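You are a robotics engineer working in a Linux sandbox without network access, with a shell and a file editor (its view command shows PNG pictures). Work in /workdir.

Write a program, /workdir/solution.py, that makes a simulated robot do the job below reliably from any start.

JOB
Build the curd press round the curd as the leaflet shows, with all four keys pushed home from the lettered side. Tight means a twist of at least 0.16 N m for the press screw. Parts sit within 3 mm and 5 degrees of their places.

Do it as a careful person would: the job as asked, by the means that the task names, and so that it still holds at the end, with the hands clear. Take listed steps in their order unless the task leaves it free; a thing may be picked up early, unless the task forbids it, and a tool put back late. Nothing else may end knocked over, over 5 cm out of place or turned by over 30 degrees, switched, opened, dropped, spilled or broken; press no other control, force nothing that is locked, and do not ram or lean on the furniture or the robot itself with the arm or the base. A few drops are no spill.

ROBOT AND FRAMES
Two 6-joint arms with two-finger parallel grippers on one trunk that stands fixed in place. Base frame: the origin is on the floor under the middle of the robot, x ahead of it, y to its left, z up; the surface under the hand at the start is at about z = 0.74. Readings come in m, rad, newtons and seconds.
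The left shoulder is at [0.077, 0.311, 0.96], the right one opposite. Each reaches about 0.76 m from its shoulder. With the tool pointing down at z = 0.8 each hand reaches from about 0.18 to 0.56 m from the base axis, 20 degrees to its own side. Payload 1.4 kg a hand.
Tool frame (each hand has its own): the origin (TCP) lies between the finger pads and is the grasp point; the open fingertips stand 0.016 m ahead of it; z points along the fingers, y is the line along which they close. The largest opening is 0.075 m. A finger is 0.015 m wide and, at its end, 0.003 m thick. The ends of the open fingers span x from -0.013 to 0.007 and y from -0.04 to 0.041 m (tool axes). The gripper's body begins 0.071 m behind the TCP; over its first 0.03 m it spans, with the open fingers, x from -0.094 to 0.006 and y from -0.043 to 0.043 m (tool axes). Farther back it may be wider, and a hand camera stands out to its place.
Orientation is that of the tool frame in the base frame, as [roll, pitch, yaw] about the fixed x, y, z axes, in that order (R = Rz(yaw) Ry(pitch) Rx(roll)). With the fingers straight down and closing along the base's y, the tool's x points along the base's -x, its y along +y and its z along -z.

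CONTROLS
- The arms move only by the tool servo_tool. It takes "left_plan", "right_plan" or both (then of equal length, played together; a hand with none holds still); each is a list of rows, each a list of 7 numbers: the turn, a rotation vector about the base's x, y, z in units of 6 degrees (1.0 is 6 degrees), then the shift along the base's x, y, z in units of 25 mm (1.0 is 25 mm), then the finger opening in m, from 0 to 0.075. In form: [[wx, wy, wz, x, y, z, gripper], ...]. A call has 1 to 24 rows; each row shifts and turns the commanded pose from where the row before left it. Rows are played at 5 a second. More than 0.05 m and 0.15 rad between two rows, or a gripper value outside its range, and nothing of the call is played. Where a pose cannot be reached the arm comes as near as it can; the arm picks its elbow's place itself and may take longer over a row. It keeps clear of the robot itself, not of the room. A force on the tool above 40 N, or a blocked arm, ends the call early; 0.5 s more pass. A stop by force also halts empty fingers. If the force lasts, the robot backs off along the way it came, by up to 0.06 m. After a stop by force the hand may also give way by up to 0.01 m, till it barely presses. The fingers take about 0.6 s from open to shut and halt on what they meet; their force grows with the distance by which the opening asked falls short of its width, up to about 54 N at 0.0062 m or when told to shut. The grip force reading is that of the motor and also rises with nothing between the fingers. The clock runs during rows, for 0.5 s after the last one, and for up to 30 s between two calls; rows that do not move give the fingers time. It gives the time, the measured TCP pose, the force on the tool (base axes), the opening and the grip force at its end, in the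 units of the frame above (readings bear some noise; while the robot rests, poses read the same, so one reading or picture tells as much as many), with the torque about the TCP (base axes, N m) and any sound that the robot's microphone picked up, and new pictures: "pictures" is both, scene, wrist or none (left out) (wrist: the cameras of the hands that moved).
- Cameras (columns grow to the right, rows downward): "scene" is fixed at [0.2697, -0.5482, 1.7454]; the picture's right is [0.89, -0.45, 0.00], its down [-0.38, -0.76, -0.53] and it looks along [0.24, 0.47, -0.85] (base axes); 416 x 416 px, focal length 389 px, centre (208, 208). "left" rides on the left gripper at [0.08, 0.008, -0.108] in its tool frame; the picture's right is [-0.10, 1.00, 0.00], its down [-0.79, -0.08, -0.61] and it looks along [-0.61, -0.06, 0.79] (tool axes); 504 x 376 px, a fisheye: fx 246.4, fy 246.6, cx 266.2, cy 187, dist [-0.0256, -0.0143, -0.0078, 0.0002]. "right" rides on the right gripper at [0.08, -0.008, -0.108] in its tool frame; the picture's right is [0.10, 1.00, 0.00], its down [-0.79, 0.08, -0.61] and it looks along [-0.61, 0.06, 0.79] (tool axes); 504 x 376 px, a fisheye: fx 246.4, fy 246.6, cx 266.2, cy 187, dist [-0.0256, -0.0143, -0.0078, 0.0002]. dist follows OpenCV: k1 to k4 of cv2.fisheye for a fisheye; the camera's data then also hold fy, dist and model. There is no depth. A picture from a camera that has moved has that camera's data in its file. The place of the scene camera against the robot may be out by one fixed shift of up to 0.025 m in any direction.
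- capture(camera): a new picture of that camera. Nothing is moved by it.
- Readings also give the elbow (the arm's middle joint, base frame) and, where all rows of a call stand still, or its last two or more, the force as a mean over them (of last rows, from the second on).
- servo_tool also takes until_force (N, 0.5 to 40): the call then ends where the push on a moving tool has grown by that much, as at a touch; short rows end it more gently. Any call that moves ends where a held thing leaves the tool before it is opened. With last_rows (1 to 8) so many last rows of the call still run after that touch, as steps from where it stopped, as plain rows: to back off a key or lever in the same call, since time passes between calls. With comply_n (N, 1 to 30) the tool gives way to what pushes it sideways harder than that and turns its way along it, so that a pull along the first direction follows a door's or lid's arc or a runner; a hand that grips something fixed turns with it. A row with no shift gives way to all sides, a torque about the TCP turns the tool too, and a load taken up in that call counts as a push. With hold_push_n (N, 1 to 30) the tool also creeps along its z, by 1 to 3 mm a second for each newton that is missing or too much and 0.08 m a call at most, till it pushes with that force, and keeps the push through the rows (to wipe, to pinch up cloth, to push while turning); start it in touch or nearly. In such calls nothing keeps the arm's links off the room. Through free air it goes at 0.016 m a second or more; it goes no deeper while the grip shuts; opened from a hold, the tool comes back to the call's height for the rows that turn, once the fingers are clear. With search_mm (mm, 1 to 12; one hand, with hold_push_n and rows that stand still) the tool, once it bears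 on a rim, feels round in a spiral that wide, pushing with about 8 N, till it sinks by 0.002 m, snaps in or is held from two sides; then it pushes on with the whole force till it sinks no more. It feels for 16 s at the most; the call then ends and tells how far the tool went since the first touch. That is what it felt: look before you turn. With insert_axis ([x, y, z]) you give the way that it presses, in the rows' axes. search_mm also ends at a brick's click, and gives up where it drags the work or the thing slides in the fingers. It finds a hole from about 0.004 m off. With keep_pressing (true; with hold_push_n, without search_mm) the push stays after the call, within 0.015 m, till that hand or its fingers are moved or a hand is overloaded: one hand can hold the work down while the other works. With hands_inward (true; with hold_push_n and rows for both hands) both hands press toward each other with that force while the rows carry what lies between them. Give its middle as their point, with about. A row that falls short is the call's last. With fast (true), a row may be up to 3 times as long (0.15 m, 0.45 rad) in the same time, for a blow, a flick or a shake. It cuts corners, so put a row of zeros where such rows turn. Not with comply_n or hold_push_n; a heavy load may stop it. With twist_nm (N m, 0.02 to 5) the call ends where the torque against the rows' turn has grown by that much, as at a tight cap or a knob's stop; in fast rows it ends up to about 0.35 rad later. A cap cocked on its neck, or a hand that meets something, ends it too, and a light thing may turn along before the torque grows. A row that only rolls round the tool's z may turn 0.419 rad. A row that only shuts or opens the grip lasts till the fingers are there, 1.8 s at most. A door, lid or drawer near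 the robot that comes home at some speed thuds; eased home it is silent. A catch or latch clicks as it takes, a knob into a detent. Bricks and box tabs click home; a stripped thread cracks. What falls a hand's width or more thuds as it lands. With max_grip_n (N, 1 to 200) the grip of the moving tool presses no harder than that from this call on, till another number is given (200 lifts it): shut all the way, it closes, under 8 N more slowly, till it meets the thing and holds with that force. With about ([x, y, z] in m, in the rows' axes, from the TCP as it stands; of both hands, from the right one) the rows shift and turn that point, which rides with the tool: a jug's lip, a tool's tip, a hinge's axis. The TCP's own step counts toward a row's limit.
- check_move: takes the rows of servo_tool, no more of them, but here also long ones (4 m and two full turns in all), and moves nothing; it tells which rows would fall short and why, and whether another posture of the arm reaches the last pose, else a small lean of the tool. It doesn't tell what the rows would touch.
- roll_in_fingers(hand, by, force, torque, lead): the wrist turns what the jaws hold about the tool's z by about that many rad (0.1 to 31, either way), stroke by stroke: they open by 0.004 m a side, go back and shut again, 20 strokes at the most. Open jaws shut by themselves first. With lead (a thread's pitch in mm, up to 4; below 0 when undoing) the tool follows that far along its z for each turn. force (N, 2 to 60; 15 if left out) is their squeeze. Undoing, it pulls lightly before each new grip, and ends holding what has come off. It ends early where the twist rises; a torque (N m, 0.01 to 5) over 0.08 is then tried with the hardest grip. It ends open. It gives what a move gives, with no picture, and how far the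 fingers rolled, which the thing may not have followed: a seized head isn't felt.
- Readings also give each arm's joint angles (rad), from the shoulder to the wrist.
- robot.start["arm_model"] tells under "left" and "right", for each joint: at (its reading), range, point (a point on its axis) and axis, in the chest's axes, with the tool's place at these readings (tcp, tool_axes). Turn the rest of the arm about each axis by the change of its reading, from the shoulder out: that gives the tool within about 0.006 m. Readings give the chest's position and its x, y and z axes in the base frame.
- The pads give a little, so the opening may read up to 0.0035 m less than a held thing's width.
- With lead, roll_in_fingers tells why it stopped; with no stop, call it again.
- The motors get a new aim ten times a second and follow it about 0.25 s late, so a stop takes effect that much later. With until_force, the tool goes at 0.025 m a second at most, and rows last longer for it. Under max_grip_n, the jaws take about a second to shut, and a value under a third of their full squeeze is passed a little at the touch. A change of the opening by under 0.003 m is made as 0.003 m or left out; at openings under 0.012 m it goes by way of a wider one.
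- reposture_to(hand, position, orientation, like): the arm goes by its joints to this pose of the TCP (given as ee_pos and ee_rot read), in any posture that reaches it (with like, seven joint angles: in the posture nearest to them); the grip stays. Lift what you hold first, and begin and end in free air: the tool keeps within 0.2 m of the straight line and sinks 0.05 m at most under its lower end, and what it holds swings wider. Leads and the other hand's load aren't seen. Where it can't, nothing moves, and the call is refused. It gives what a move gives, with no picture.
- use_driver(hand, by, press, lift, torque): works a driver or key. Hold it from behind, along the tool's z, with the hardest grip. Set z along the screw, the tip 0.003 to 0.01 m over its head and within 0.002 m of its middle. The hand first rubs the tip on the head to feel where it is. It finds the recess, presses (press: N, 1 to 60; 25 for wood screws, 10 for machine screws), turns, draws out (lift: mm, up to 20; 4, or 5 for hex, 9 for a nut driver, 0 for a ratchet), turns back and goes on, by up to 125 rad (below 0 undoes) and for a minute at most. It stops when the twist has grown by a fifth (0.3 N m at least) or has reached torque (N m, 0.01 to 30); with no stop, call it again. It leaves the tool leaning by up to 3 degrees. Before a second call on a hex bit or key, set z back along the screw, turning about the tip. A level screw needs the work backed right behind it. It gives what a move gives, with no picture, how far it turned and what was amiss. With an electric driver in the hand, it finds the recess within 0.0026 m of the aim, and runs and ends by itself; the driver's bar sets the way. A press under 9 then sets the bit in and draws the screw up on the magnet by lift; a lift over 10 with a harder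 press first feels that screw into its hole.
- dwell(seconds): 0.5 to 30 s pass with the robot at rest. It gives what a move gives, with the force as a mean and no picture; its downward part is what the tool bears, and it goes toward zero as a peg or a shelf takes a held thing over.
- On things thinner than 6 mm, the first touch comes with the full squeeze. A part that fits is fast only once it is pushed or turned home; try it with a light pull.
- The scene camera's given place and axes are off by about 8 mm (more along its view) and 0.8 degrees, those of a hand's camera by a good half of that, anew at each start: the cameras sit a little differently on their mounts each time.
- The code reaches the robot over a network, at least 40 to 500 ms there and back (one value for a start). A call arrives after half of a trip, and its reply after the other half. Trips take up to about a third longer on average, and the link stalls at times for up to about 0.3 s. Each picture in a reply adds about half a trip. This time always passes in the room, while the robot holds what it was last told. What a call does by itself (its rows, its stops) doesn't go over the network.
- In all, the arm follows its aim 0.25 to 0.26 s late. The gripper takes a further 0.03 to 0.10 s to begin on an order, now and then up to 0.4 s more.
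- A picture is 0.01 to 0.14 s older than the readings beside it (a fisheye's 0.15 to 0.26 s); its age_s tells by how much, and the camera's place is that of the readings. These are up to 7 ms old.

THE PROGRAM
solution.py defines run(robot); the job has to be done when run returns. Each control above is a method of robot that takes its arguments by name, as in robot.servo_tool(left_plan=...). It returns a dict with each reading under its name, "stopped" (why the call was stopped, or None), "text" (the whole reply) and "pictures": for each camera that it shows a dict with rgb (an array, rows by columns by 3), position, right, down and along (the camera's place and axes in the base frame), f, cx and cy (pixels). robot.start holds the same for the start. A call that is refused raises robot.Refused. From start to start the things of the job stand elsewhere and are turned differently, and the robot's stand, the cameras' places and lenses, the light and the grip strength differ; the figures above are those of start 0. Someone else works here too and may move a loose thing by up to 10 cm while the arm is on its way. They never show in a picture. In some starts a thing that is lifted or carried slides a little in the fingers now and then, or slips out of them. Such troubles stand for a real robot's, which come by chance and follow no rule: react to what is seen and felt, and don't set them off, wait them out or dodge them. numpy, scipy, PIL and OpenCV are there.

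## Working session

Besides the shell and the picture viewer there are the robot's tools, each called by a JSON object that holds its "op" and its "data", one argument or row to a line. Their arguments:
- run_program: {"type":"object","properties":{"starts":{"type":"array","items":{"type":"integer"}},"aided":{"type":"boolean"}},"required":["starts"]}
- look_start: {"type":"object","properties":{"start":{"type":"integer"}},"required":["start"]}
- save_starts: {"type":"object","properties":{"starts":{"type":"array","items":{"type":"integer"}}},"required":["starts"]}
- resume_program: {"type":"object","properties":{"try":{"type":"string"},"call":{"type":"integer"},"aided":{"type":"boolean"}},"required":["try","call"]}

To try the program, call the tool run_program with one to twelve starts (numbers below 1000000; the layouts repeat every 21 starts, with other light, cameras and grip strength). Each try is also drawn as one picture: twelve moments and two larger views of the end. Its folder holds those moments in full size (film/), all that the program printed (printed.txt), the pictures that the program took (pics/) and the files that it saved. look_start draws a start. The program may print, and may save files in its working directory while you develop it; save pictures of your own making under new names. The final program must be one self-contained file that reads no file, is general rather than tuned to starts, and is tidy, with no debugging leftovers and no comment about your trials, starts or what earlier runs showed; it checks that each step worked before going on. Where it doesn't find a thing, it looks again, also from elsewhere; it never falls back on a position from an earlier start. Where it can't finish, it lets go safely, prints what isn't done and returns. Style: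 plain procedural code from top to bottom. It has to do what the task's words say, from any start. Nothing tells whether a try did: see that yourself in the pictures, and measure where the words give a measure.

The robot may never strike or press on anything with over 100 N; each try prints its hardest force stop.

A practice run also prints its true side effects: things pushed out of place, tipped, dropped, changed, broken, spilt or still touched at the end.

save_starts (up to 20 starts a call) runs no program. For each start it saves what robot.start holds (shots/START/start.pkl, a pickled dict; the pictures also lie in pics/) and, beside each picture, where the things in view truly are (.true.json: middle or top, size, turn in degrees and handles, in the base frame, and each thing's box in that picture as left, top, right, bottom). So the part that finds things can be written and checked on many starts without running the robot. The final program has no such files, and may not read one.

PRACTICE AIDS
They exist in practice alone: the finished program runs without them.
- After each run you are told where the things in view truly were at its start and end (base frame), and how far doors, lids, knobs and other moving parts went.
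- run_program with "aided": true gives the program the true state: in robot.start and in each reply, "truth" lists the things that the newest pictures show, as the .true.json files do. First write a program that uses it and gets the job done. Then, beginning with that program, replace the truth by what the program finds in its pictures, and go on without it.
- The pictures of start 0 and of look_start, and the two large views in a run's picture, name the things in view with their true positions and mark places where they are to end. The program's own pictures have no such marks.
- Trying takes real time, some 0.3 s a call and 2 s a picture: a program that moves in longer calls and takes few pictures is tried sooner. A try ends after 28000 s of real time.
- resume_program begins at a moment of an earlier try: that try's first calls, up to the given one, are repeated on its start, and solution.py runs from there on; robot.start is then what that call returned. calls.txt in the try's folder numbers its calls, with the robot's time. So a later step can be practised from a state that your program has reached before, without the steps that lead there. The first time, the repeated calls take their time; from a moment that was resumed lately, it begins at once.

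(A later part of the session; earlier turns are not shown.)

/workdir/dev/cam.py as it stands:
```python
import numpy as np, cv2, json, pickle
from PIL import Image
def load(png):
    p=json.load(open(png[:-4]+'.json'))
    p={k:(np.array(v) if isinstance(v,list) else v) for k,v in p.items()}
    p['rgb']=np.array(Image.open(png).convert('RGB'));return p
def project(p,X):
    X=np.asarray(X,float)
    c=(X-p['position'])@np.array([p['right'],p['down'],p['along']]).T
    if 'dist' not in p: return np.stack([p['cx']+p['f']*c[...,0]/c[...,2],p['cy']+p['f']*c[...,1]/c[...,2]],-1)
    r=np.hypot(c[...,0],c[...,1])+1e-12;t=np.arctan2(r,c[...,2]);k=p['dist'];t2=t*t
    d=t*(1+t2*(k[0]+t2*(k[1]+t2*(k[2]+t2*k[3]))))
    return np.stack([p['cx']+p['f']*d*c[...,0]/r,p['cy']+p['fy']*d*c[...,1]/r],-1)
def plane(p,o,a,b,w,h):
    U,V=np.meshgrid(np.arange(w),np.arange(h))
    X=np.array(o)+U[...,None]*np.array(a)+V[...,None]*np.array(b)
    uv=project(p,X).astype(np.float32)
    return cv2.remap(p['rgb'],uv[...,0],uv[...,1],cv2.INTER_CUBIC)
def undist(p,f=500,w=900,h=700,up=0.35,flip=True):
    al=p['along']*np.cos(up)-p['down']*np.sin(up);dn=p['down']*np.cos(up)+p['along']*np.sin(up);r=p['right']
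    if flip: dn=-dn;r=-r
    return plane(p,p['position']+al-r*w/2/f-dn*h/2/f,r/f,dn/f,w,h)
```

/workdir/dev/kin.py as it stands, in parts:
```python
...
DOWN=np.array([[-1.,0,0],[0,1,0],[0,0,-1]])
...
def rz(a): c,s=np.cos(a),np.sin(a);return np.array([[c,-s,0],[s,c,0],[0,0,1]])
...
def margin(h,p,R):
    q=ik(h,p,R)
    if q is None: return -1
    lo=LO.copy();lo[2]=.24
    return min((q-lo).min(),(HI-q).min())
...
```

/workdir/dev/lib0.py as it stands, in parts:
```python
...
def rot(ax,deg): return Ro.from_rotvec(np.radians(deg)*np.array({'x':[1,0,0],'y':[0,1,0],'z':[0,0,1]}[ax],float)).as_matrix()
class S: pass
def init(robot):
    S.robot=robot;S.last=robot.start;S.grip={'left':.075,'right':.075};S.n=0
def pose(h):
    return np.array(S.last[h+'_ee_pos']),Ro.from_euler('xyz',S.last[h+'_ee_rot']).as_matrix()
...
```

```bash
cd /workdir; cat runs/005*/printed.txt
```

```text
goto right [ 0.42 -0.1   0.88] err mm [-1.5  0.3 -0.3] deg [-0.19 -0.07 -0.31] F [-9.7, -4.9, -2.0] q [0.496, 0.77, 0.0, 1.159, 1.213, 1.574, 0.152]
[1, 0, 0] (0, 0, 0) -> [1.6 0.6 1.5] [ 0.2  -0.23  0.  ] F [-2.8, -2.2, -0.9] [ -2.   1.   0. -11.   3.   0.  -2.]
[1, 0, 0] (0, 0, 0) -> [0.1 0.1 0. ] [0. 0. 0.] F [-3.2, -0.4, 0.4] [0. 0. 0. 0. 0. 0. 0.]
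[1, 0, 0] (0, 0, 0) -> [1.7 1.  0.4] [ 0.04 -0.11 -0.  ] F [-2.7, -0.7, 0.3] [  0.   9.   0. -14.   6.   0.   0.]
[1, 0, 0] (0, 0, 0) -> [ 1.3 -0.9 -0.3] [-0.09  0.09 -0.  ] F [-5.2, -0.9, -0.7] [-2.  4.  0. -8.  5.  0. -3.]
[1, 0, 0] (0, 0, 0) -> [ 1.4  1.  -0.6] [0.05 0.02 0.11] F [-8.5, -3.7, -0.9] [ -2.   8.   0. -12.   2.   0.   0.]
[-1, 0, 0] (0, 0, 0) -> [-0.1  0.   0.3] [ 0.04 -0.11 -0.  ] F [0.0, 0.7, -0.4] [ 2. -1.  0.  1.  0.  0.  0.]
[-1, 0, 0] (0, 0, 0) -> [-2.5 -1.4 -2.4] [-0.3  0.5 -0. ] F [2.4, 1.4, -0.2] [ 0.  0.  0. 12. -2.  0.  0.]
[-1, 0, 0] (0, 0, 0) -> [-1.  -0.7 -0.9] [ 0.05  0.2  -0.  ] F [9.7, 5.9, 1.5] [-2. -2.  0.  7. -2. -3. -2.]
[-1, 0, 0] (0, 0, 0) -> [-1.2 -0.2  0.3] [-0.04  0.11  0.11] F [2.8, 2.0, 0.0] [ 2. -4.  0.  6.  0.  0.  0.]
[-1, 0, 0] (0, 0, 0) -> [-0.1 -0.3 -0.2] [-0.    0.   -0.11] F [9.7, 6.8, 0.1] [ 0. -1.  0.  5. -3.  0.  0.]
[3, 0, 0] (0, 0, 0) -> [1.7 0.1 1.4] [ 0.1  -0.27  0.11] F [-1.8, 0.0, -1.6] [-3.  0.  0. -9.  3.  0. -4.]
[3, 0, 0] (0, 0, 0) -> [3.6 1.7 2.4] [ 0.35 -0.6   0.  ] F [-3.0, -0.5, -0.4] [  0.   5.   0. -21.   4.   0.   2.]
[-3, 0, 0] (0, 0, 0) -> [-2.3 -0.4 -1.8] [-0.18  0.48 -0.06] F [2.7, 1.6, 0.3] [ 1. -2.  0. 12. -2.  0.  0.]
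[-3, 0, 0] (0, 0, 0) -> [-3.8 -1.2 -2.1] [-0.25  0.33  0.12] F [11.8, 6.8, 1.1] [ 2. -7.  0. 21. -9.  0.  0.]
[0, 0, 0] (0, 0, 0) -> [-0.3 -0.2 -0.4] [-0.04  0.11 -0.  ] F [2.5, 1.6, -0.3] [0. 2. 0. 2. 2. 0. 0.]
[0, 1, 0] (0, 0, 0) -> [ 0.   0.5 -0.2] [-0.02  0.05  0.  ] F [0.1, -0.4, -0.8] [ 2.  0.  0. -2.  0.  0.  0.]
[0, 1, 0] (0, 0, 0) -> [0.6 1.  0.7] [ 0.06 -0.16  0.06] F [-1.3, -0.5, -0.5] [ 0.  0.  0. -3.  2.  0.  2.]
[0, 1, 0] (0, 0, 0) -> [2.  1.1 2. ] [ 0.23 -0.46 -0.06] F [-1.4, -1.2, -0.9] [ 0.  2.  0. -9.  0.  0.  2.]
[0, 1, 0] (0, 0, 0) -> [-0.5  1.1  0.4] [ 0.03 -0.05 -0.06] F [-2.3, -1.5, -0.1] [ 3.  0.  0. -2.  0.  0.  3.]
[0, 1, 0] (0, 0, 0) -> [0. 0. 0.] [0. 0. 0.] F [-1.9, -1.4, -0.1] [0. 0. 0. 0. 0. 0. 0.]
[0, -1, 0] (0, 0, 0) -> [0.  0.1 0.1] [0. 0. 0.] F [-0.7, -0.2, -0.5] [0. 0. 0. 0. 0. 0. 0.]
[0, -1, 0] (0, 0, 0) -> [ 0.5 -0.8 -0.2] [-0.02  0.05  0.  ] F [-7.4, -4.4, -1.1] [-1.  0.  0.  0.  1.  0. -2.]
[0, -1, 0] (0, 0, 0) -> [-0.2 -0.5 -0.3] [ 0.    0.   -0.11] F [-4.4, -2.4, -0.8] [-2. -2.  0.  2. -1.  0.  0.]
[0, -1, 0] (0, 0, 0) -> [-0.1  0.  -0.2] [-0.05  0.1  -0.  ] F [1.9, 0.7, 0.8] [0. 0. 0. 2. 0. 0. 0.]
[0, -1, 0] (0, 0, 0) -> [-1.6 -1.7 -2. ] [-0.19  0.36  0.  ] F [2.6, 1.6, -0.4] [-2.  0.  0. 10. -4.  0. -1.]
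[0, 3, 0] (0, 0, 0) -> [0.1 1.8 0.7] [ 0.06 -0.16  0.23] F [1.7, -0.4, -0.3] [ 5.  0.  0. -5.  2.  0.  1.]
[0, 3, 0] (0, 0, 0) -> [1.  3.1 1.8] [ 0.27 -0.39 -0.11] F [-3.0, -2.4, -0.4] [  4.   2.   0. -10.   2.   0.   6.]
[0, -3, 0] (0, 0, 0) -> [ 0.3 -1.3 -0.1] [-0.   -0.   -0.11] F [1.4, 0.6, 0.4] [-4. -2.  0.  3. -2.  0. -2.]
[0, -3, 0] (0, 0, 0) -> [-1.4 -3.4 -1.7] [-0.29  0.44  0.11] F [10.5, 6.5, 0.4] [-3. -2.  0. 11.  0.  0. -5.]
[0, 0, 0] (0, 0, 0) -> [-0.1  0.1 -0.4] [-0.04  0.11 -0.  ] F [2.3, 1.9, -0.1] [0. 2. 0. 0. 0. 0. 1.]
[0, 0, 1] (0, 0, 0) -> [-0.1  0.   0. ] [0. 0. 0.] F [2.1, 1.9, -0.1] [0. 0. 0. 0. 0. 0. 0.]
[0, 0, 1] (0, 0, 0) -> [ 0.  -0.9  0.1] [-0.04  0.11 -0.11] F [-2.7, -0.4, -1.2] [-2.  0.  0. -2.  3.  0. -1.]
[0, 0, 1] (0, 0, 0) -> [-0.1  0.1  0.5] [ 0.04 -0.11  0.  ] F [-0.6, 0.2, -1.8] [ 0. -2.  0.  0.  0.  0.  0.]
[0, 0, 1] (0, 0, 0) -> [0.6 0.9 1.9] [ 0.08 -0.22  0.11] F [6.5, 3.1, 0.4] [ 2.  0.  0. -5.  2.  0.  0.]
[0, 0, 1] (0, 0, 0) -> [-0.7 -0.3  0. ] [-0.08  0.22 -0.  ] F [-0.2, -0.2, -1.3] [0. 0. 0. 0. 5. 0. 0.]
[0, 0, -1] (0, 0, 0) -> [ 0.3 -0.2  0. ] [0. 0. 0.] F [1.3, 0.7, 0.1] [-2.  0.  0.  0. -1.  0.  0.]
[0, 0, -1] (0, 0, 0) -> [-0.2  0.2 -0.4] [0. 0. 0.] F [-7.2, -3.9, -0.3] [ 2.  0.  0.  1. -2.  0.  0.]
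[0, 0, -1] (0, 0, 0) -> [ 0.1 -0.3  0.3] [0. 0. 0.] F [2.8, 0.8, 0.2] [-2. -2.  0.  0.  0.  0.  0.]
[0, 0, -1] (0, 0, 0) -> [-0.7 -0.4 -1.6] [0. 0. 0.] F [3.1, 2.0, 0.2] [ 0. -1.  0.  9. -5.  0.  0.]
[0, 0, -1] (0, 0, 0) -> [-0.1 -0.1  0. ] [-0.04  0.11  0.  ] F [2.8, 1.3, -0.4] [0. 1. 0. 0. 0. 0. 0.]
[0, 0, 3] (0, 0, 0) -> [0.8 0.1 1.5] [ 0.04 -0.11 -0.  ] F [-1.3, -0.8, -0.4] [ 0.  0.  0. -7.  5.  0. -2.]
[0, 0, 3] (0, 0, 0) -> [0.9 0.1 2.4] [ 0.18 -0.12 -0.12] F [5.9, 4.4, 0.1] [ 0. -1.  0. -9.  7.  0.  0.]
[0, 0, -3] (0, 0, 0) -> [ 0.5  0.2 -0.6] [ 0.04 -0.11 -0.  ] F [-1.1, -0.1, 0.2] [ 0.  1.  0.  0. -4.  0.  0.]
[0, 0, -3] (0, 0, 0) -> [-0.7  0.3 -2. ] [-0.04  0.11  0.11] F [1.1, 0.8, 0.5] [ 0.  0.  0.  9. -7.  0.  0.]
[0, 0, 0] (0, 0, 0) -> [-0.1  0.  -0.1] [0. 0. 0.] F [1.9, 0.5, -0.6] [0. 0. 0. 0. 0. 0. 0.]
[0, 0, 0] [1, 0, 0] -> [-0.3  0.7 -1.6] [ 0.61  0.16 -0.  ] F [2.3, 2.2, 1.0] [ -3.  -1.   0.   9. -10. -14.  -2.]
[0, 0, 0] [1, 0, 0] -> [ 0.2 -0.8 -0.3] [ 0.84 -0.12  0.  ] F [6.3, 4.2, 1.0] [ -6. -11.   0.  21. -17.  -9.  -5.]
[0, 0, 0] [1, 0, 0] -> [ 0.3 -0.6 -1.2] [ 0.87  0.13 -0.11] F [3.0, 0.8, 0.2] [ -7.  -3.   0.  10. -11. -17.  -5.]
[0, 0, 0] [-1, 0, 0] -> [-0.3 -0.1  0. ] [-0.31  0.01 -0.  ] F [1.6, 1.1, 0.0] [ 4.  0.  0. -1.  2.  7.  1.]
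[0, 0, 0] [-1, 0, 0] -> [1.1 0.4 4.4] [-0.81 -0.29  0.11] F [-10.1, -5.6, -1.9] [  3.   5.   0. -28.  26.  14.   2.]
[0, 0, 0] [-1, 0, 0] -> [-0.2  0.5  0.1] [-0.55 -0.32 -0.  ] F [-3.5, -2.4, -0.3] [ 6.  0.  0.  0. -2. 10.  5.]
[0, 0, 0] [0, 1, 0] -> [-0.4 -1.8  0.4] [-0.34  1.28 -0.12] F [-12.7, -5.4, -2.0] [ -4.  19.   0. -32.  33.  -3.  -1.]
[0, 0, 0] [0, 1, 0] -> [ 0.5  0.8 -0.6] [-0.14  0.56 -0.12] F [-12.8, -5.9, -1.6] [ -2.  18.   0. -24.  18.  -4.   0.]
[0, 0, 0] [0, 1, 0] -> [-0.2  1.   0.2] [0.01 0.98 0.39] F [-6.8, -4.3, -0.5] [  0.  21.   0. -35.  31.  -7.  -7.]
[0, 0, 0] [0, -1, 0] -> [ 0.  -0.1 -2.4] [-0.24 -0.33  0.01] F [10.0, 4.3, 0.3] [  4.  -4.   0.  14. -14.   5.   1.]
[0, 0, 0] [0, -1, 0] -> [-1.  -0.2 -0.4] [-0.   -0.49  0.12] F [2.9, 0.9, 1.2] [  2. -14.   0.  28. -21.   6.   2.]
[0, 0, 0] [0, -1, 0] -> [ 0.1 -0.4 -1.1] [ 0.21 -1.08  0.  ] F [3.2, 1.1, -0.3] [  0. -23.   0.  38. -35.   5.   0.]
[0, 0, 0] [0, 0, 1] -> [0.8 0.  1.9] [ 0.09 -0.09  0.4 ] F [9.8, 5.0, 1.1] [ 0.  0.  0. -7.  6.  0. -7.]
[0, 0, 0] [0, 0, 1] -> [ 0.1  0.  -1.1] [-0.12 -0.17  0.8 ] F [5.0, 2.1, 1.1] [  3.  -1.   0.   5.  -7.   2. -12.]
[0, 0, 0] [0, 0, 1] -> [-0.5  0.3 -0.2] [-0.16 -0.06  1.32] F [2.2, 0.2, 0.0] [  5.   1.   0.   0.   1.   5. -16.]
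[0, 0, 0] [0, 0, -1] -> [-0.8  0.3 -0.2] [-0.07  0.16 -0.4 ] F [-8.2, -4.5, -1.6] [ 0.  0.  0. -1.  2.  0.  7.]
[0, 0, 0] [0, 0, -1] -> [ 0.4 -0.5 -0.2] [ 0.12 -0.14 -1.26] F [-2.6, -0.7, -1.3] [-5. -3.  0.  7. -5. -4. 18.]
[0, 0, 0] [0, 0, -1] -> [-1.1  0.4 -0.1] [-0.25  0.15 -0.8 ] F [-11.3, -6.3, -3.2] [ 4.  2.  0.  0.  3.  4. 14.]
[0, 0, 20] (0, 0, 0) -> [ 1.3 -0.2 18.2] [-0.07 -0.15  0.  ] F [0.5, 1.2, -0.5] [ -4.  -4.   0. -68.  70.   2.   0.]
[0, 0, -20] (0, 0, 0) -> [  1.3   0.8 -13.8] [ 0.29 -0.44 -0.06] F [0.8, 0.1, 1.0] [  0.   0.   0.  54. -64.   0.   1.]
[0, 0, 0] (0, 0, 0) -> [-0.1  0.  -0.1] [0. 0. 0.] F [2.1, 0.6, 1.1] [0. 0. 0. 0. 0. 0. 0.]
[0, 0, 20] (0, 0, 0) -> [-0.8 -0.5 14. ] [-0.18  0.48 -0.  ] F [-0.1, -0.7, -0.8] [  0.   0.   0. -54.  63.   0.  -1.]
[0, 0, -20] (0, 0, 0) -> [  0.1  -0.1 -14.7] [ 0.1  -0.27 -0.  ] F [1.7, 0.4, 1.0] [  0.   0.   0.  57. -63.   0.   1.]
[0, 0, 0] (0, 0, 0) -> [-0.1  0.   0. ] [0. 0. 0.] F [1.4, 0.1, 1.2] [0. 0. 0. 0. 0. 0. 0.]
158.5340178012848
13.686872959136963
```

```bash
cd /workdir; sed -i 's/print(f.z{z}:{min(ok):.2f}-{max(ok):.3f}.,end=. .)/print(f"z{z}:{max(ok+[0]):.3f}",end=" ")/' dev/kin.py; python3 dev/kin.py | tail -6
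python3 - <<'EOF'
import sys;sys.path.insert(0,'dev')
from cam import *
from kin import *
out=[]
for f in ['026_right','031_right','033_right','057_left']:
    p=load(f'runs/004_start0/pics/{f}.png')
    R=rz(np.radians(-20));c=np.array([.459,-.004,.785]);s=.0004
    out.append(plane(p,c+R@[-.17,.1,0],R[:,0]*s,-R[:,1]*s,850,500))
Image.fromarray(np.vstack([np.hstack(out[:2]),np.hstack(out[2:])])).save('tmp/a.png')
EOF
```

```text
tilt 0: z0.76:0.490 z0.8:0.485 z0.85:0.470 z0.9:0.445 z0.93:0.425 z0.96:0.395 z1.0:0.330 z1.05:0.000 
tilt 10: z0.76:0.530 z0.8:0.525 z0.85:0.515 z0.9:0.500 z0.93:0.485 z0.96:0.465 z1.0:0.425 z1.05:0.330 
tilt 20: z0.76:0.575 z0.8:0.570 z0.85:0.560 z0.9:0.540 z0.93:0.530 z0.96:0.515 z1.0:0.490 z1.05:0.440 
tilt 30: z0.76:0.615 z0.8:0.610 z0.85:0.600 z0.9:0.585 z0.93:0.575 z0.96:0.560 z1.0:0.540 z1.05:0.505 
tilt 45: z0.76:0.670 z0.8:0.670 z0.85:0.665 z0.9:0.655 z0.93:0.645 z0.96:0.630 z1.0:0.615 z1.05:0.580 
tilt 60: z0.76:0.720 z0.8:0.720 z0.85:0.715 z0.9:0.710 z0.93:0.705 z0.96:0.695 z1.0:0.680 z1.05:0.655 /workdir/dev/kin.py:25: RuntimeWarning: invalid value encountered in arccos
  e=np.arccos(ce)
```

View /workdir/tmp/a.png

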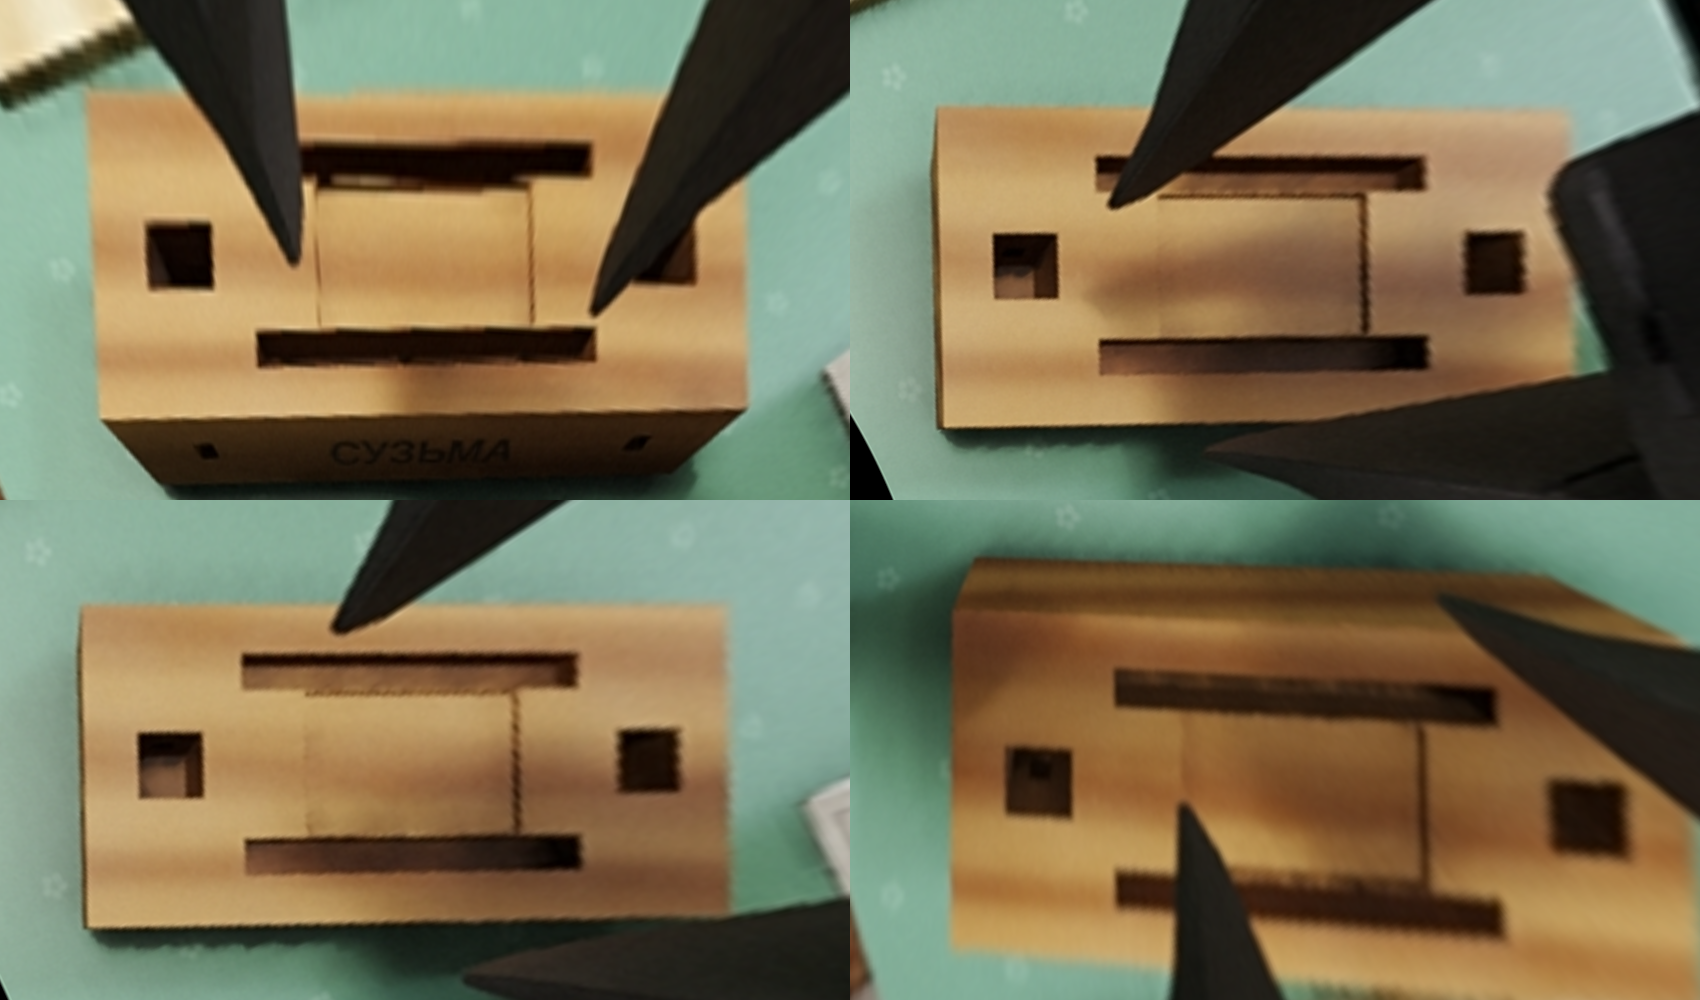

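```bash
cd /workdir; cat dev/lib0.py dev/kin.py | sed '/^if __name__/,$d' > solution.py; cat >> solution.py <<'EOF'
def both(goals,g=.075):
    D={}
    for h,(p,R) in goals.items():
        p0,R0=pose(h);D[h]=(np.array(p)-p0,Ro.from_matrix(R@R0.T).as_rotvec())
    n=max(1,*[int(np.ceil(max(np.linalg.norm(a)/.045,np.linalg.norm(b)/.14))) for a,b in D.values()])
    n=min(n,23)
    kw={h+'_plan':[[float(x) for x in np.r_[b/n/np.radians(6),a/n/.025,g]]]*n+[[0,0,0,0,0,0,g]] for h,(a,b) in D.items()}
    S.last=S.robot.servo_tool(pictures='wrist',**kw)
    if S.last['stopped']:print(S.last['stopped'])
    S.n+=1;pickle.dump(S.last,open(f'r{S.n:03d}.pkl','wb'))
def ori(yaw,tilt,side=0): return rot('z',yaw)@rot('y',-tilt)@rot('x',side)@DOWN
def run(robot):
    init(robot);t=time.time()
    for g,(x,y,z,yaw,tilt) in zip((.075,.075,.075,.04,.02,0),((.36,.3,1.,0,0),(.42,.3,.98,0,15),(.36,.16,.97,-50,5),(.40,.42,.93,0,0),(.46,.25,.93,-20,10),(.40,.3,.93,-80,0))):
        both({'left':([x,y,z],ori(yaw,tilt)),'right':([x,-y,z],ori(-yaw,tilt))},g)
    rng=np.random.default_rng(1)
    B=[t for t in pickle.load(open('r003.pkl','rb'))['truth'] if t['name']=='press base']
    c=np.array(B[0]['centre'])
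    for h,s,o in (('left',1,'right'),('right',-1,'left')):
        both({h:([.33,s*.2,.97],DOWN),o:([.3,-s*.38,.97],DOWN)})
        k=0
        while k<6:
            R=ori(-s*rng.uniform(-20,100),rng.uniform(-5,35),rng.uniform(-15,15))
            p=c+[0,0,.02]-R[:,2]*rng.uniform(.08,.18)-R[:,0]*rng.uniform(0,.05)
            if margin(h,p,R)<.1 or p[2]<.88: continue
            both({h:(p,R)});k+=1
    both({'left':([.3,.38,.97],DOWN),'right':([.3,-.38,.97],DOWN)})
    robot.capture(camera='scene')
    print(time.time()-t)
EOF
```

```text
(no output)
```

{"op": "run_program", "data": {
  "starts": [1,3,5,6,10,13],
  "aided": true
}}

```text
start 1: the program ran to its end; ended at 47 s after 22 calls; force stops 0; side effects: none; picture: runs/006_start1/film.png
truly, at the start (base frame, m): press base middle [0.503, 0.082, 0.762], turned 44.0 degrees; drain plate middle [0.468, 0.47, 0.755], turned -90.0 degrees; curd block middle [0.345, 0.388, 0.77], turned 3.0 degrees; grooved board middle [0.59, 0.45, 0.787], turned -90.0 degrees; end board middle [0.59, 0.295, 0.781], turned -90.0 degrees; press upright middle [0.531, -0.231, 0.763], turned 89.0 degrees; grooved board middle [0.535, 0.45, 0.787], turned -90.0 degrees; end board middle [0.535, 0.295, 0.781], turned -90.0 degrees; press upright middle [0.48, -0.22, 0.763], turned 89.0 degrees; long key middle [0.425, -0.126, 0.758], turned -103.0 degrees; long key middle [0.414, -0.175, 0.758], turned -103.0 degrees; short key middle [0.38, -0.219, 0.758], turned -103.0 degrees; short key middle [0.369, -0.267, 0.758], turned -103.0 degrees; press follower middle [0.423, 0.271, 0.765], turned 3.0 degrees; thrust pad middle [0.642, 0.296, 0.749], turned 61.0 degrees; press beam middle [0.579, -0.279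, 0.761], turned -103.0 degrees
truly, at the end (base frame, m): press base middle [0.503, 0.082, 0.762], turned 44.0 degrees; drain plate middle [0.468, 0.47, 0.755], turned -90.0 degrees; curd block middle [0.345, 0.388, 0.77], turned 3.0 degrees; grooved board middle [0.59, 0.45, 0.787], turned -90.0 degrees; end board middle [0.59, 0.295, 0.781], turned -90.0 degrees; press upright middle [0.531, -0.231, 0.763], turned 89.0 degrees; grooved board middle [0.535, 0.45, 0.787], turned -90.0 degrees; end board middle [0.535, 0.295, 0.781], turned -90.0 degrees; press upright middle [0.48, -0.22, 0.763], turned 89.0 degrees; long key middle [0.425, -0.126, 0.758], turned -103.0 degrees; long key middle [0.414, -0.175, 0.758], turned -103.0 degrees; short key middle [0.38, -0.219, 0.758], turned -103.0 degrees; short key middle [0.369, -0.267, 0.758], turned -103.0 degrees; press follower middle [0.423, 0.271, 0.765], turned 3.0 degrees; thrust pad middle [0.642, 0.296, 0.749], turned 61.0 degrees; press beam middle [0.579, -0.279, 0.761], turned -103.0 degrees
136.64637422561646

start 3: the program ran to its end; ended at 51 s after 22 calls; force stops 0; side effects: none; picture: runs/006_start3/film.png
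truly, at the start (base frame, m): press base middle [0.533, 0.044, 0.762], turned 18.0 degrees; drain plate middle [0.468, 0.42, 0.755], turned -90.0 degrees; curd block middle [0.328, 0.397, 0.767], turned -85.0 degrees; grooved board middle [0.59, 0.4, 0.787], turned -90.0 degrees; end board middle [0.59, 0.245, 0.781], turned -90.0 degrees; press upright middle [0.551, -0.288, 0.763], turned 90.0 degrees; grooved board middle [0.535, 0.4, 0.787], turned -90.0 degrees; end board middle [0.535, 0.245, 0.781], turned -90.0 degrees; press upright middle [0.5, -0.282, 0.763], turned 90.0 degrees; long key middle [0.435, -0.194, 0.758], turned -97.0 degrees; long key middle [0.429, -0.243, 0.758], turned -97.0 degrees; short key middle [0.4, -0.29, 0.758], turned -97.0 degrees; short key middle [0.394, -0.34, 0.758], turned -97.0 degrees; press follower middle [0.451, 0.193, 0.765], turned 180.0 degrees; thrust pad middle [0.65, 0.291, 0.749], turned -91.0 degrees; press beam middle [0.603, -0.331, 0.761], turned -97.0 degrees
truly, at the end (base frame, m): press base middle [0.533, 0.044, 0.762], turned 18.0 degrees; drain plate middle [0.468, 0.42, 0.755], turned -90.0 degrees; curd block middle [0.328, 0.397, 0.767], turned -85.0 degrees; grooved board middle [0.59, 0.4, 0.787], turned -90.0 degrees; end board middle [0.59, 0.245, 0.781], turned -90.0 degrees; press upright middle [0.551, -0.288, 0.763], turned 90.0 degrees; grooved board middle [0.535, 0.4, 0.787], turned -90.0 degrees; end board middle [0.535, 0.245, 0.781], turned -90.0 degrees; press upright middle [0.5, -0.282, 0.763], turned 90.0 degrees; long key middle [0.435, -0.194, 0.758], turned -97.0 degrees; long key middle [0.429, -0.243, 0.758], turned -97.0 degrees; short key middle [0.4, -0.29, 0.758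], turned -97.0 degrees; short key middle [0.394, -0.34, 0.758], turned -97.0 degrees; press follower middle [0.451, 0.193, 0.765], turned 180.0 degrees; thrust pad middle [0.65, 0.291, 0.749], turned -91.0 degrees; press beam middle [0.603, -0.331, 0.761], turned -97.0 degrees
155.6621708869934

start 5: the program ran to its end; ended at 48 s after 22 calls; force stops 0; side effects: none; picture: runs/006_start5/film.png
truly, at the start (base frame, m): press base middle [0.508, -0.048, 0.762], turned 14.0 degrees; drain plate middle [0.477, 0.316, 0.755], turned 73.0 degrees; curd block middle [0.385, 0.333, 0.77], turned -93.0 degrees; grooved board middle [0.592, 0.303, 0.787], turned -93.0 degrees; end board middle [0.584, 0.148, 0.781], turned -93.0 degrees; press upright middle [0.521, -0.325, 0.763], turned 89.0 degrees; grooved board middle [0.537, 0.306, 0.787], turned -93.0 degrees; end board middle [0.529, 0.151, 0.781], turned -93.0 degrees; press upright middle [0.47, -0.317, 0.763], turned 89.0 degrees; long key middle [0.408, -0.227, 0.758], turned -99.0 degrees; long key middle [0.4, -0.276, 0.758], turned -99.0 degrees; short key middle [0.37, -0.322, 0.758], turned -99.0 degrees; short key middle [0.362, -0.372, 0.758], turned -99.0 degrees; press follower middle [0.465, 0.113, 0.765], turned 89.0 degrees; thrust pad middle [0.369, 0.15, 0.759], turned 73.0 degrees; press beam middle [0.601, -0.441, 0.757], turned 81.0 degrees
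truly, at the end (base frame, m): press base middle [0.508, -0.048, 0.762], turned 14.0 degrees; drain plate middle [0.477, 0.316, 0.755], turned 73.0 degrees; curd block middle [0.385, 0.333, 0.77], turned -93.0 degrees; grooved board middle [0.592, 0.303, 0.787], turned -93.0 degrees; end board middle [0.584, 0.148, 0.781], turned -93.0 degrees; press upright middle [0.521, -0.325, 0.763], turned 89.0 degrees; grooved board middle [0.537, 0.306, 0.787], turned -93.0 degrees; end board middle [0.529, 0.151, 0.781], turned -93.0 degrees; press upright middle [0.47, -0.317, 0.763], turned 89.0 degrees; long key middle [0.408, -0.227, 0.758], turned -99.0 degrees; long key middle [0.4, -0.276, 0.758], turned -99.0 degrees; short key middle [0.37, -0.322, 0.758], turned -99.0 degrees; short key middle [0.362, -0.372, 0.758], turned -99.0 degrees; press follower middle [0.465, 0.113, 0.765], turned 89.0 degrees; thrust pad middle [0.369, 0.15, 0.759], turned 73.0 degrees; press beam middle [0.601, -0.441, 0.757], turned 81.0 degrees
143.6705985069275

start 6: the program ran to its end; ended at 51 s after 22 calls; force stops 0; side effects: none; picture: runs/006_start6/film.png
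truly, at the start (base frame, m): press base middle [0.572, -0.02, 0.762], turned 7.0 degrees; drain plate middle [0.481, 0.382, 0.755], turned 85.0 degrees; curd block middle [0.365, 0.367, 0.77], turned -144.0 degrees; grooved board middle [0.59, 0.3, 0.787], turned -90.0 degrees; end board middle [0.59, 0.145, 0.781], turned -90.0 degrees; press upright middle [0.551, -0.371, 0.763], turned 93.0 degrees; grooved board middle [0.535, 0.3, 0.787], turned -90.0 degrees; end board middle [0.535, 0.145, 0.781], turned -90.0 degrees; press upright middle [0.499, -0.366, 0.763], turned 93.0 degrees; long key middle [0.432, -0.28, 0.758], turned -96.0 degrees; long key middle [0.427, -0.329, 0.758], turned -96.0 degrees; short key middle [0.399, -0.377, 0.758], turned -96.0 degrees; short key middle [0.394, -0.427, 0.758], turned -96.0 degrees; press follower middle [0.438, 0.113, 0.765], turned -7.0 degrees; press beam middle [0.604, -0.413, 0.761], turned -96.0 degrees; press screw middle [0.38, -0.504, 0.782], turned 44.0 degrees
truly, at the end (base frame, m): press base middle [0.572, -0.02, 0.762], turned 7.0 degrees; drain plate middle [0.481, 0.382, 0.755], turned 85.0 degrees; curd block middle [0.365, 0.367, 0.77], turned -144.0 degrees; grooved board middle [0.59, 0.3, 0.787], turned -90.0 degrees; end board middle [0.59, 0.145, 0.781], turned -90.0 degrees; press upright middle [0.551, -0.371, 0.763], turned 93.0 degrees; grooved board middle [0.535, 0.3, 0.787], turned -90.0 degrees; end board middle [0.535, 0.145, 0.781], turned -90.0 degrees; press upright middle [0.499, -0.366, 0.763], turned 93.0 degrees; long key middle [0.432, -0.28, 0.758], turned -96.0 degrees; long key middle [0.427, -0.329, 0.758], turned -96.0 degrees; short key middle [0.399, -0.377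, 0.758], turned -96.0 degrees; short key middle [0.394, -0.427, 0.758], turned -96.0 degrees; press follower middle [0.438, 0.113, 0.765], turned -7.0 degrees; thrust pad middle [0.641, 0.167, 0.749], turned 90.0 degrees; press beam middle [0.604, -0.413, 0.761], turned -96.0 degrees
157.1922264099121

start 10: the program ran to its end; ended at 51 s after 22 calls; force stops 0; side effects: none; picture: runs/006_start10/film.png
truly, at the start (base frame, m): press base middle [0.501, -0.039, 0.762], turned -15.0 degrees; drain plate middle [0.437, 0.379, 0.755], turned -74.0 degrees; curd block middle [0.328, 0.368, 0.767], turned -95.0 degrees; grooved board middle [0.59, 0.35, 0.787], turned -90.0 degrees; end board middle [0.59, 0.195, 0.781], turned -90.0 degrees; press upright middle [0.534, -0.295, 0.763], turned 96.0 degrees; grooved board middle [0.535, 0.35, 0.787], turned -90.0 degrees; end board middle [0.535, 0.195, 0.781], turned -90.0 degrees; press upright middle [0.482, -0.292, 0.763], turned 96.0 degrees; long key middle [0.411, -0.21, 0.758], turned -93.0 degrees; long key middle [0.409, -0.26, 0.758], turned -93.0 degrees; short key middle [0.383, -0.308, 0.758], turned -93.0 degrees; short key middle [0.381, -0.358, 0.758], turned -93.0 degrees; press follower middle [0.645, 0.149, 0.761], turned 95.0 degrees; thrust pad middle [0.394, 0.174, 0.759], turned -148.0 degrees; press beam middle [0.589, -0.334, 0.761], turned -93.0 degrees
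truly, at the end (base frame, m): press base middle [0.501, -0.039, 0.762], turned -15.0 degrees; drain plate middle [0.437, 0.379, 0.755], turned -74.0 degrees; curd block middle [0.328, 0.368, 0.767], turned -95.0 degrees; grooved board middle [0.59, 0.35, 0.787], turned -90.0 degrees; end board middle [0.59, 0.195, 0.781], turned -90.0 degrees; press upright middle [0.534, -0.295, 0.763], turned 96.0 degrees; grooved board middle [0.535, 0.35, 0.787], turned -90.0 degrees; end board middle [0.535, 0.195, 0.781], turned -90.0 degrees; press upright middle [0.482, -0.292, 0.763], turned 96.0 degrees; long key middle [0.411, -0.21, 0.758], turned -93.0 degrees; long key middle [0.409, -0.26, 0.758], turned -93.0 degrees; short key middle [0.383, -0.308, 0.758], turned -93.0 degrees; short key middle [0.381, -0.358, 0.758], turned -93.0 degrees; press follower middle [0.645, 0.149, 0.761], turned 95.0 degrees; thrust pad middle [0.394, 0.174, 0.759], turned -148.0 degrees; press beam middle [0.589, -0.334, 0.761], turned -93.0 degrees
159.7309718132019

start 13: the program ran to its end; ended at 55 s after 22 calls; force stops 0; side effects: none; picture: runs/006_start13/film.png
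truly, at the start (base frame, m): press base middle [0.522, 0.031, 0.762], turned 103.0 degrees; drain plate middle [0.418, 0.42, 0.755], turned -90.0 degrees; curd block middle [0.319, 0.465, 0.77], turned -104.0 degrees; grooved board middle [0.54, 0.4, 0.787], turned -90.0 degrees; end board middle [0.54, 0.245, 0.781], turned -90.0 degrees; press upright middle [0.485, -0.239, 0.763], turned 104.0 degrees; grooved board middle [0.485, 0.4, 0.787], turned -90.0 degrees; end board middle [0.485, 0.245, 0.781], turned -90.0 degrees; press upright middle [0.433, -0.239, 0.763], turned 104.0 degrees; long key middle [0.358, -0.16, 0.758], turned -90.0 degrees; long key middle [0.358, -0.21, 0.758], turned -90.0 degrees; short key middle [0.335, -0.26, 0.758], turned -90.0 degrees; short key middle [0.335, -0.31, 0.758], turned -90.0 degrees; press follower middle [0.411, 0.272, 0.765], turned 127.0 degrees; thrust pad middle [0.328, 0.211, 0.759], turned -152.0 degrees; press beam middle [0.542, -0.275, 0.761], turned -90.0 degrees
truly, at the end (base frame, m): press base middle [0.522, 0.031, 0.762], turned 103.0 degrees; drain plate middle [0.418, 0.42, 0.755], turned -90.0 degrees; curd block middle [0.319, 0.465, 0.77], turned -104.0 degrees; grooved board middle [0.54, 0.4, 0.787], turned -90.0 degrees; end board middle [0.54, 0.245, 0.781], turned -90.0 degrees; press upright middle [0.485, -0.239, 0.763], turned 104.0 degrees; grooved board middle [0.485, 0.4, 0.787], turned -90.0 degrees; end board middle [0.485, 0.245, 0.781], turned -90.0 degrees; press upright middle [0.433, -0.239, 0.763], turned 104.0 degrees; long key middle [0.358, -0.16, 0.758], turned -90.0 degrees; long key middle [0.358, -0.21, 0.758], turned -90.0 degrees; short key middle [0.335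, -0.26, 0.758], turned -90.0 degrees; short key middle [0.335, -0.31, 0.758], turned -90.0 degrees; press follower middle [0.411, 0.272, 0.765], turned 127.0 degrees; thrust pad middle [0.328, 0.211, 0.759], turned -152.0 degrees; press beam middle [0.542, -0.275, 0.761], turned -90.0 degrees
163.02521991729736
```

```bash
cd /workdir; ls -la --time-style=full-iso runs/*/r001.pkl runs/*/r021.pkl
```

```text
-rw-r--r-- 1 agent agent 1142156 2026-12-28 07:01:45.383374286 +0000 runs/006_start1/r001.pkl
-rw-r--r-- 1 agent agent 1142160 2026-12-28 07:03:49.521172592 +0000 runs/006_start1/r021.pkl
-rw-r--r-- 1 agent agent 1142153 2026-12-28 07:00:52.841166503 +0000 runs/006_start10/r001.pkl
-rw-r--r-- 1 agent agent 1142143 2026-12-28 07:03:20.060662321 +0000 runs/006_start10/r021.pkl
-rw-r--r-- 1 agent agent 1142154 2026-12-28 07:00:52.686532522 +0000 runs/006_start13/r001.pkl
-rw-r--r-- 1 agent agent 1142144 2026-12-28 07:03:22.921398783 +0000 runs/006_start13/r021.pkl
-rw-r--r-- 1 agent agent 1142152 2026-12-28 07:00:52.901373817 +0000 runs/006_start3/r001.pkl
-rw-r--r-- 1 agent agent 1142152 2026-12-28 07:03:17.070313368 +0000 runs/006_start3/r021.pkl
-rw-r--r-- 1 agent agent 1142133 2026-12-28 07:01:42.226229460 +0000 runs/006_start5/r001.pkl
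-rw-r--r-- 1 agent agent 1142146 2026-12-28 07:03:53.250339706 +0000 runs/006_start5/r021.pkl
-rw-r--r-- 1 agent agent 1142151 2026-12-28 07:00:51.378950740 +0000 runs/006_start6/r001.pkl
-rw-r--r-- 1 agent agent 1142143 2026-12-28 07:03:17.233530779 +0000 runs/006_start6/r021.pkl
```

```bash
cd /workdir
python3 - <<'EOF'
import pickle,numpy as np
from PIL import Image
ims=[]
for s in (1,10):
  for h in('left','right'):
    ims.append(np.hstack([pickle.load(open(f'runs/006_start{s}/r{k:03d}.pkl','rb'))['pictures'][h]['rgb'] for k in ((1,2,4,6) if s==1 else (1,3,5,6))]))
Image.fromarray(np.vstack(ims)).save('tmp/a.png')
EOF
```

```text
(no output)
```

View /workdir/tmp/a.png

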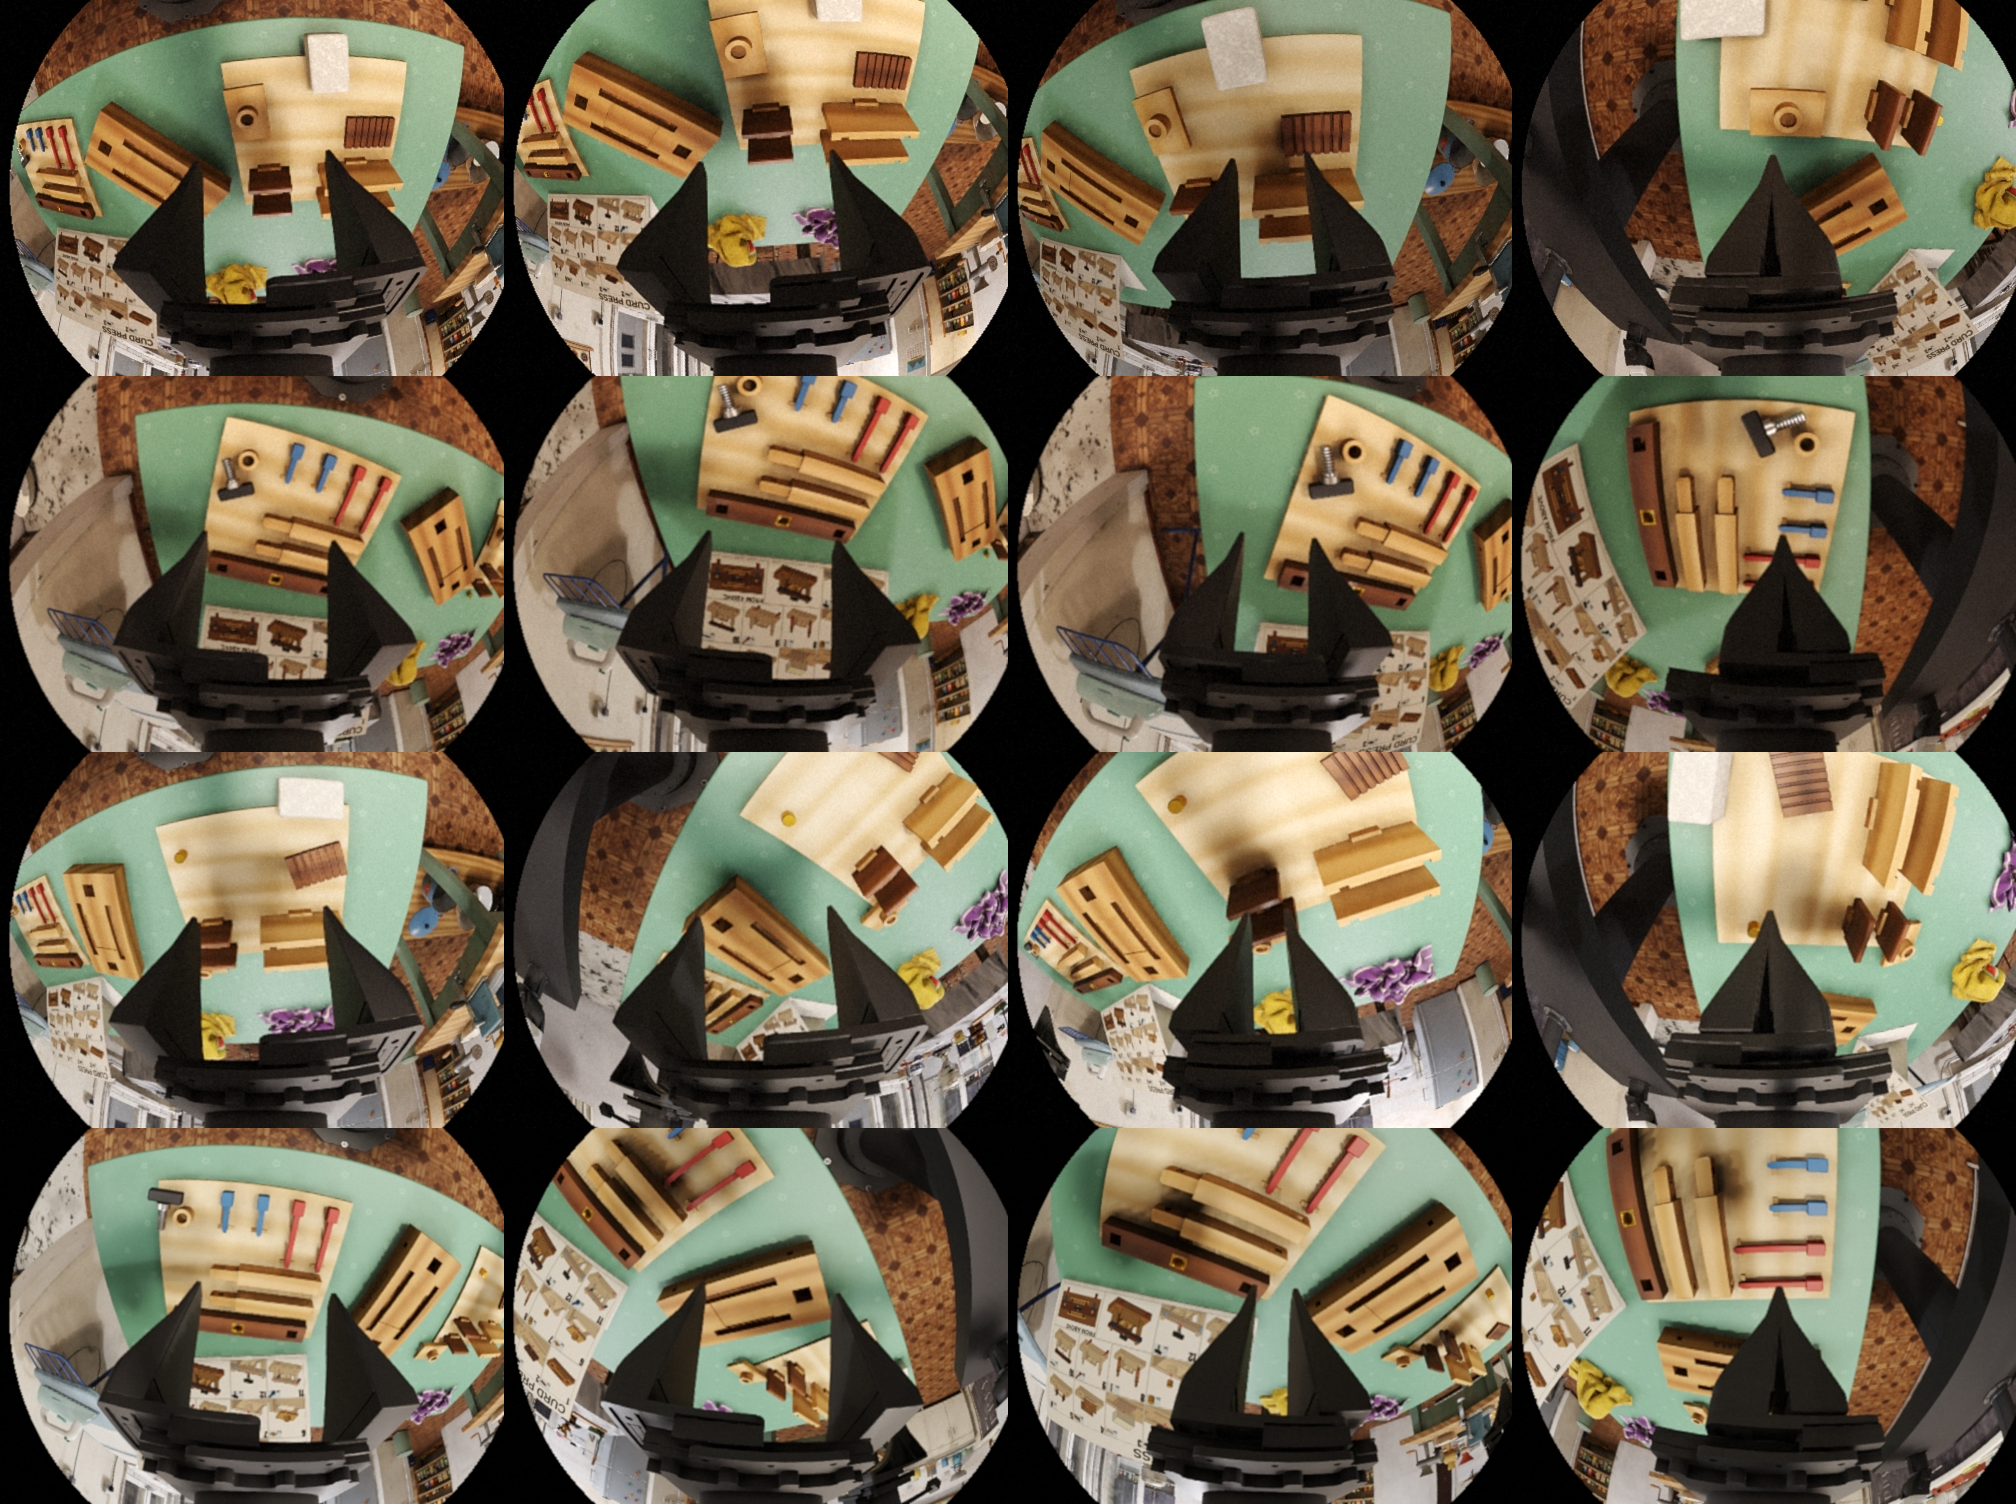

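```bash
cd /workdir; python3 - <<'EOF'
import pickle,numpy as np,cv2
from PIL import Image
ims=[]
for h in('left','right'):
  row=[]
  for k in (2,5):
    r=pickle.load(open(f'runs/006_start10/r{k:03d}.pkl','rb')) if not(k==2) else pickle.load(open(f'runs/006_start10/r001.pkl','rb'))
    print(r[h+'_gripper_width'])
    im=r['pictures'][h]['rgb'][140:330,90:430]
    im=(255*(im/255.)**.5).astype(np.uint8)
    im=cv2.resize(im,None,fx=3,fy=3,interpolation=cv2.INTER_CUBIC)
    for x in range(100,430,20): cv2.putText(im,str(x),((x-90)*3-12,10),0,.35,(255,0,0));cv2.line(im,((x-90)*3+1,12),((x-90)*3+1,20),(255,0,0))
    for y in range(160,330,20):
        cv2.putText(im,str(y),(0,(y-140)*3+4),0,.35,(255,0,0))
        for x in range(100,430,20): cv2.circle(im,((x-90)*3+1,(y-140)*3+1),1,(0,255,255),-1)
    row.append(im)
  ims.append(np.hstack(row))
Image.fromarray(np.vstack(ims)).save('tmp/a.png')
EOF
```

```text
0.075
0.0199
0.075
0.0199
```

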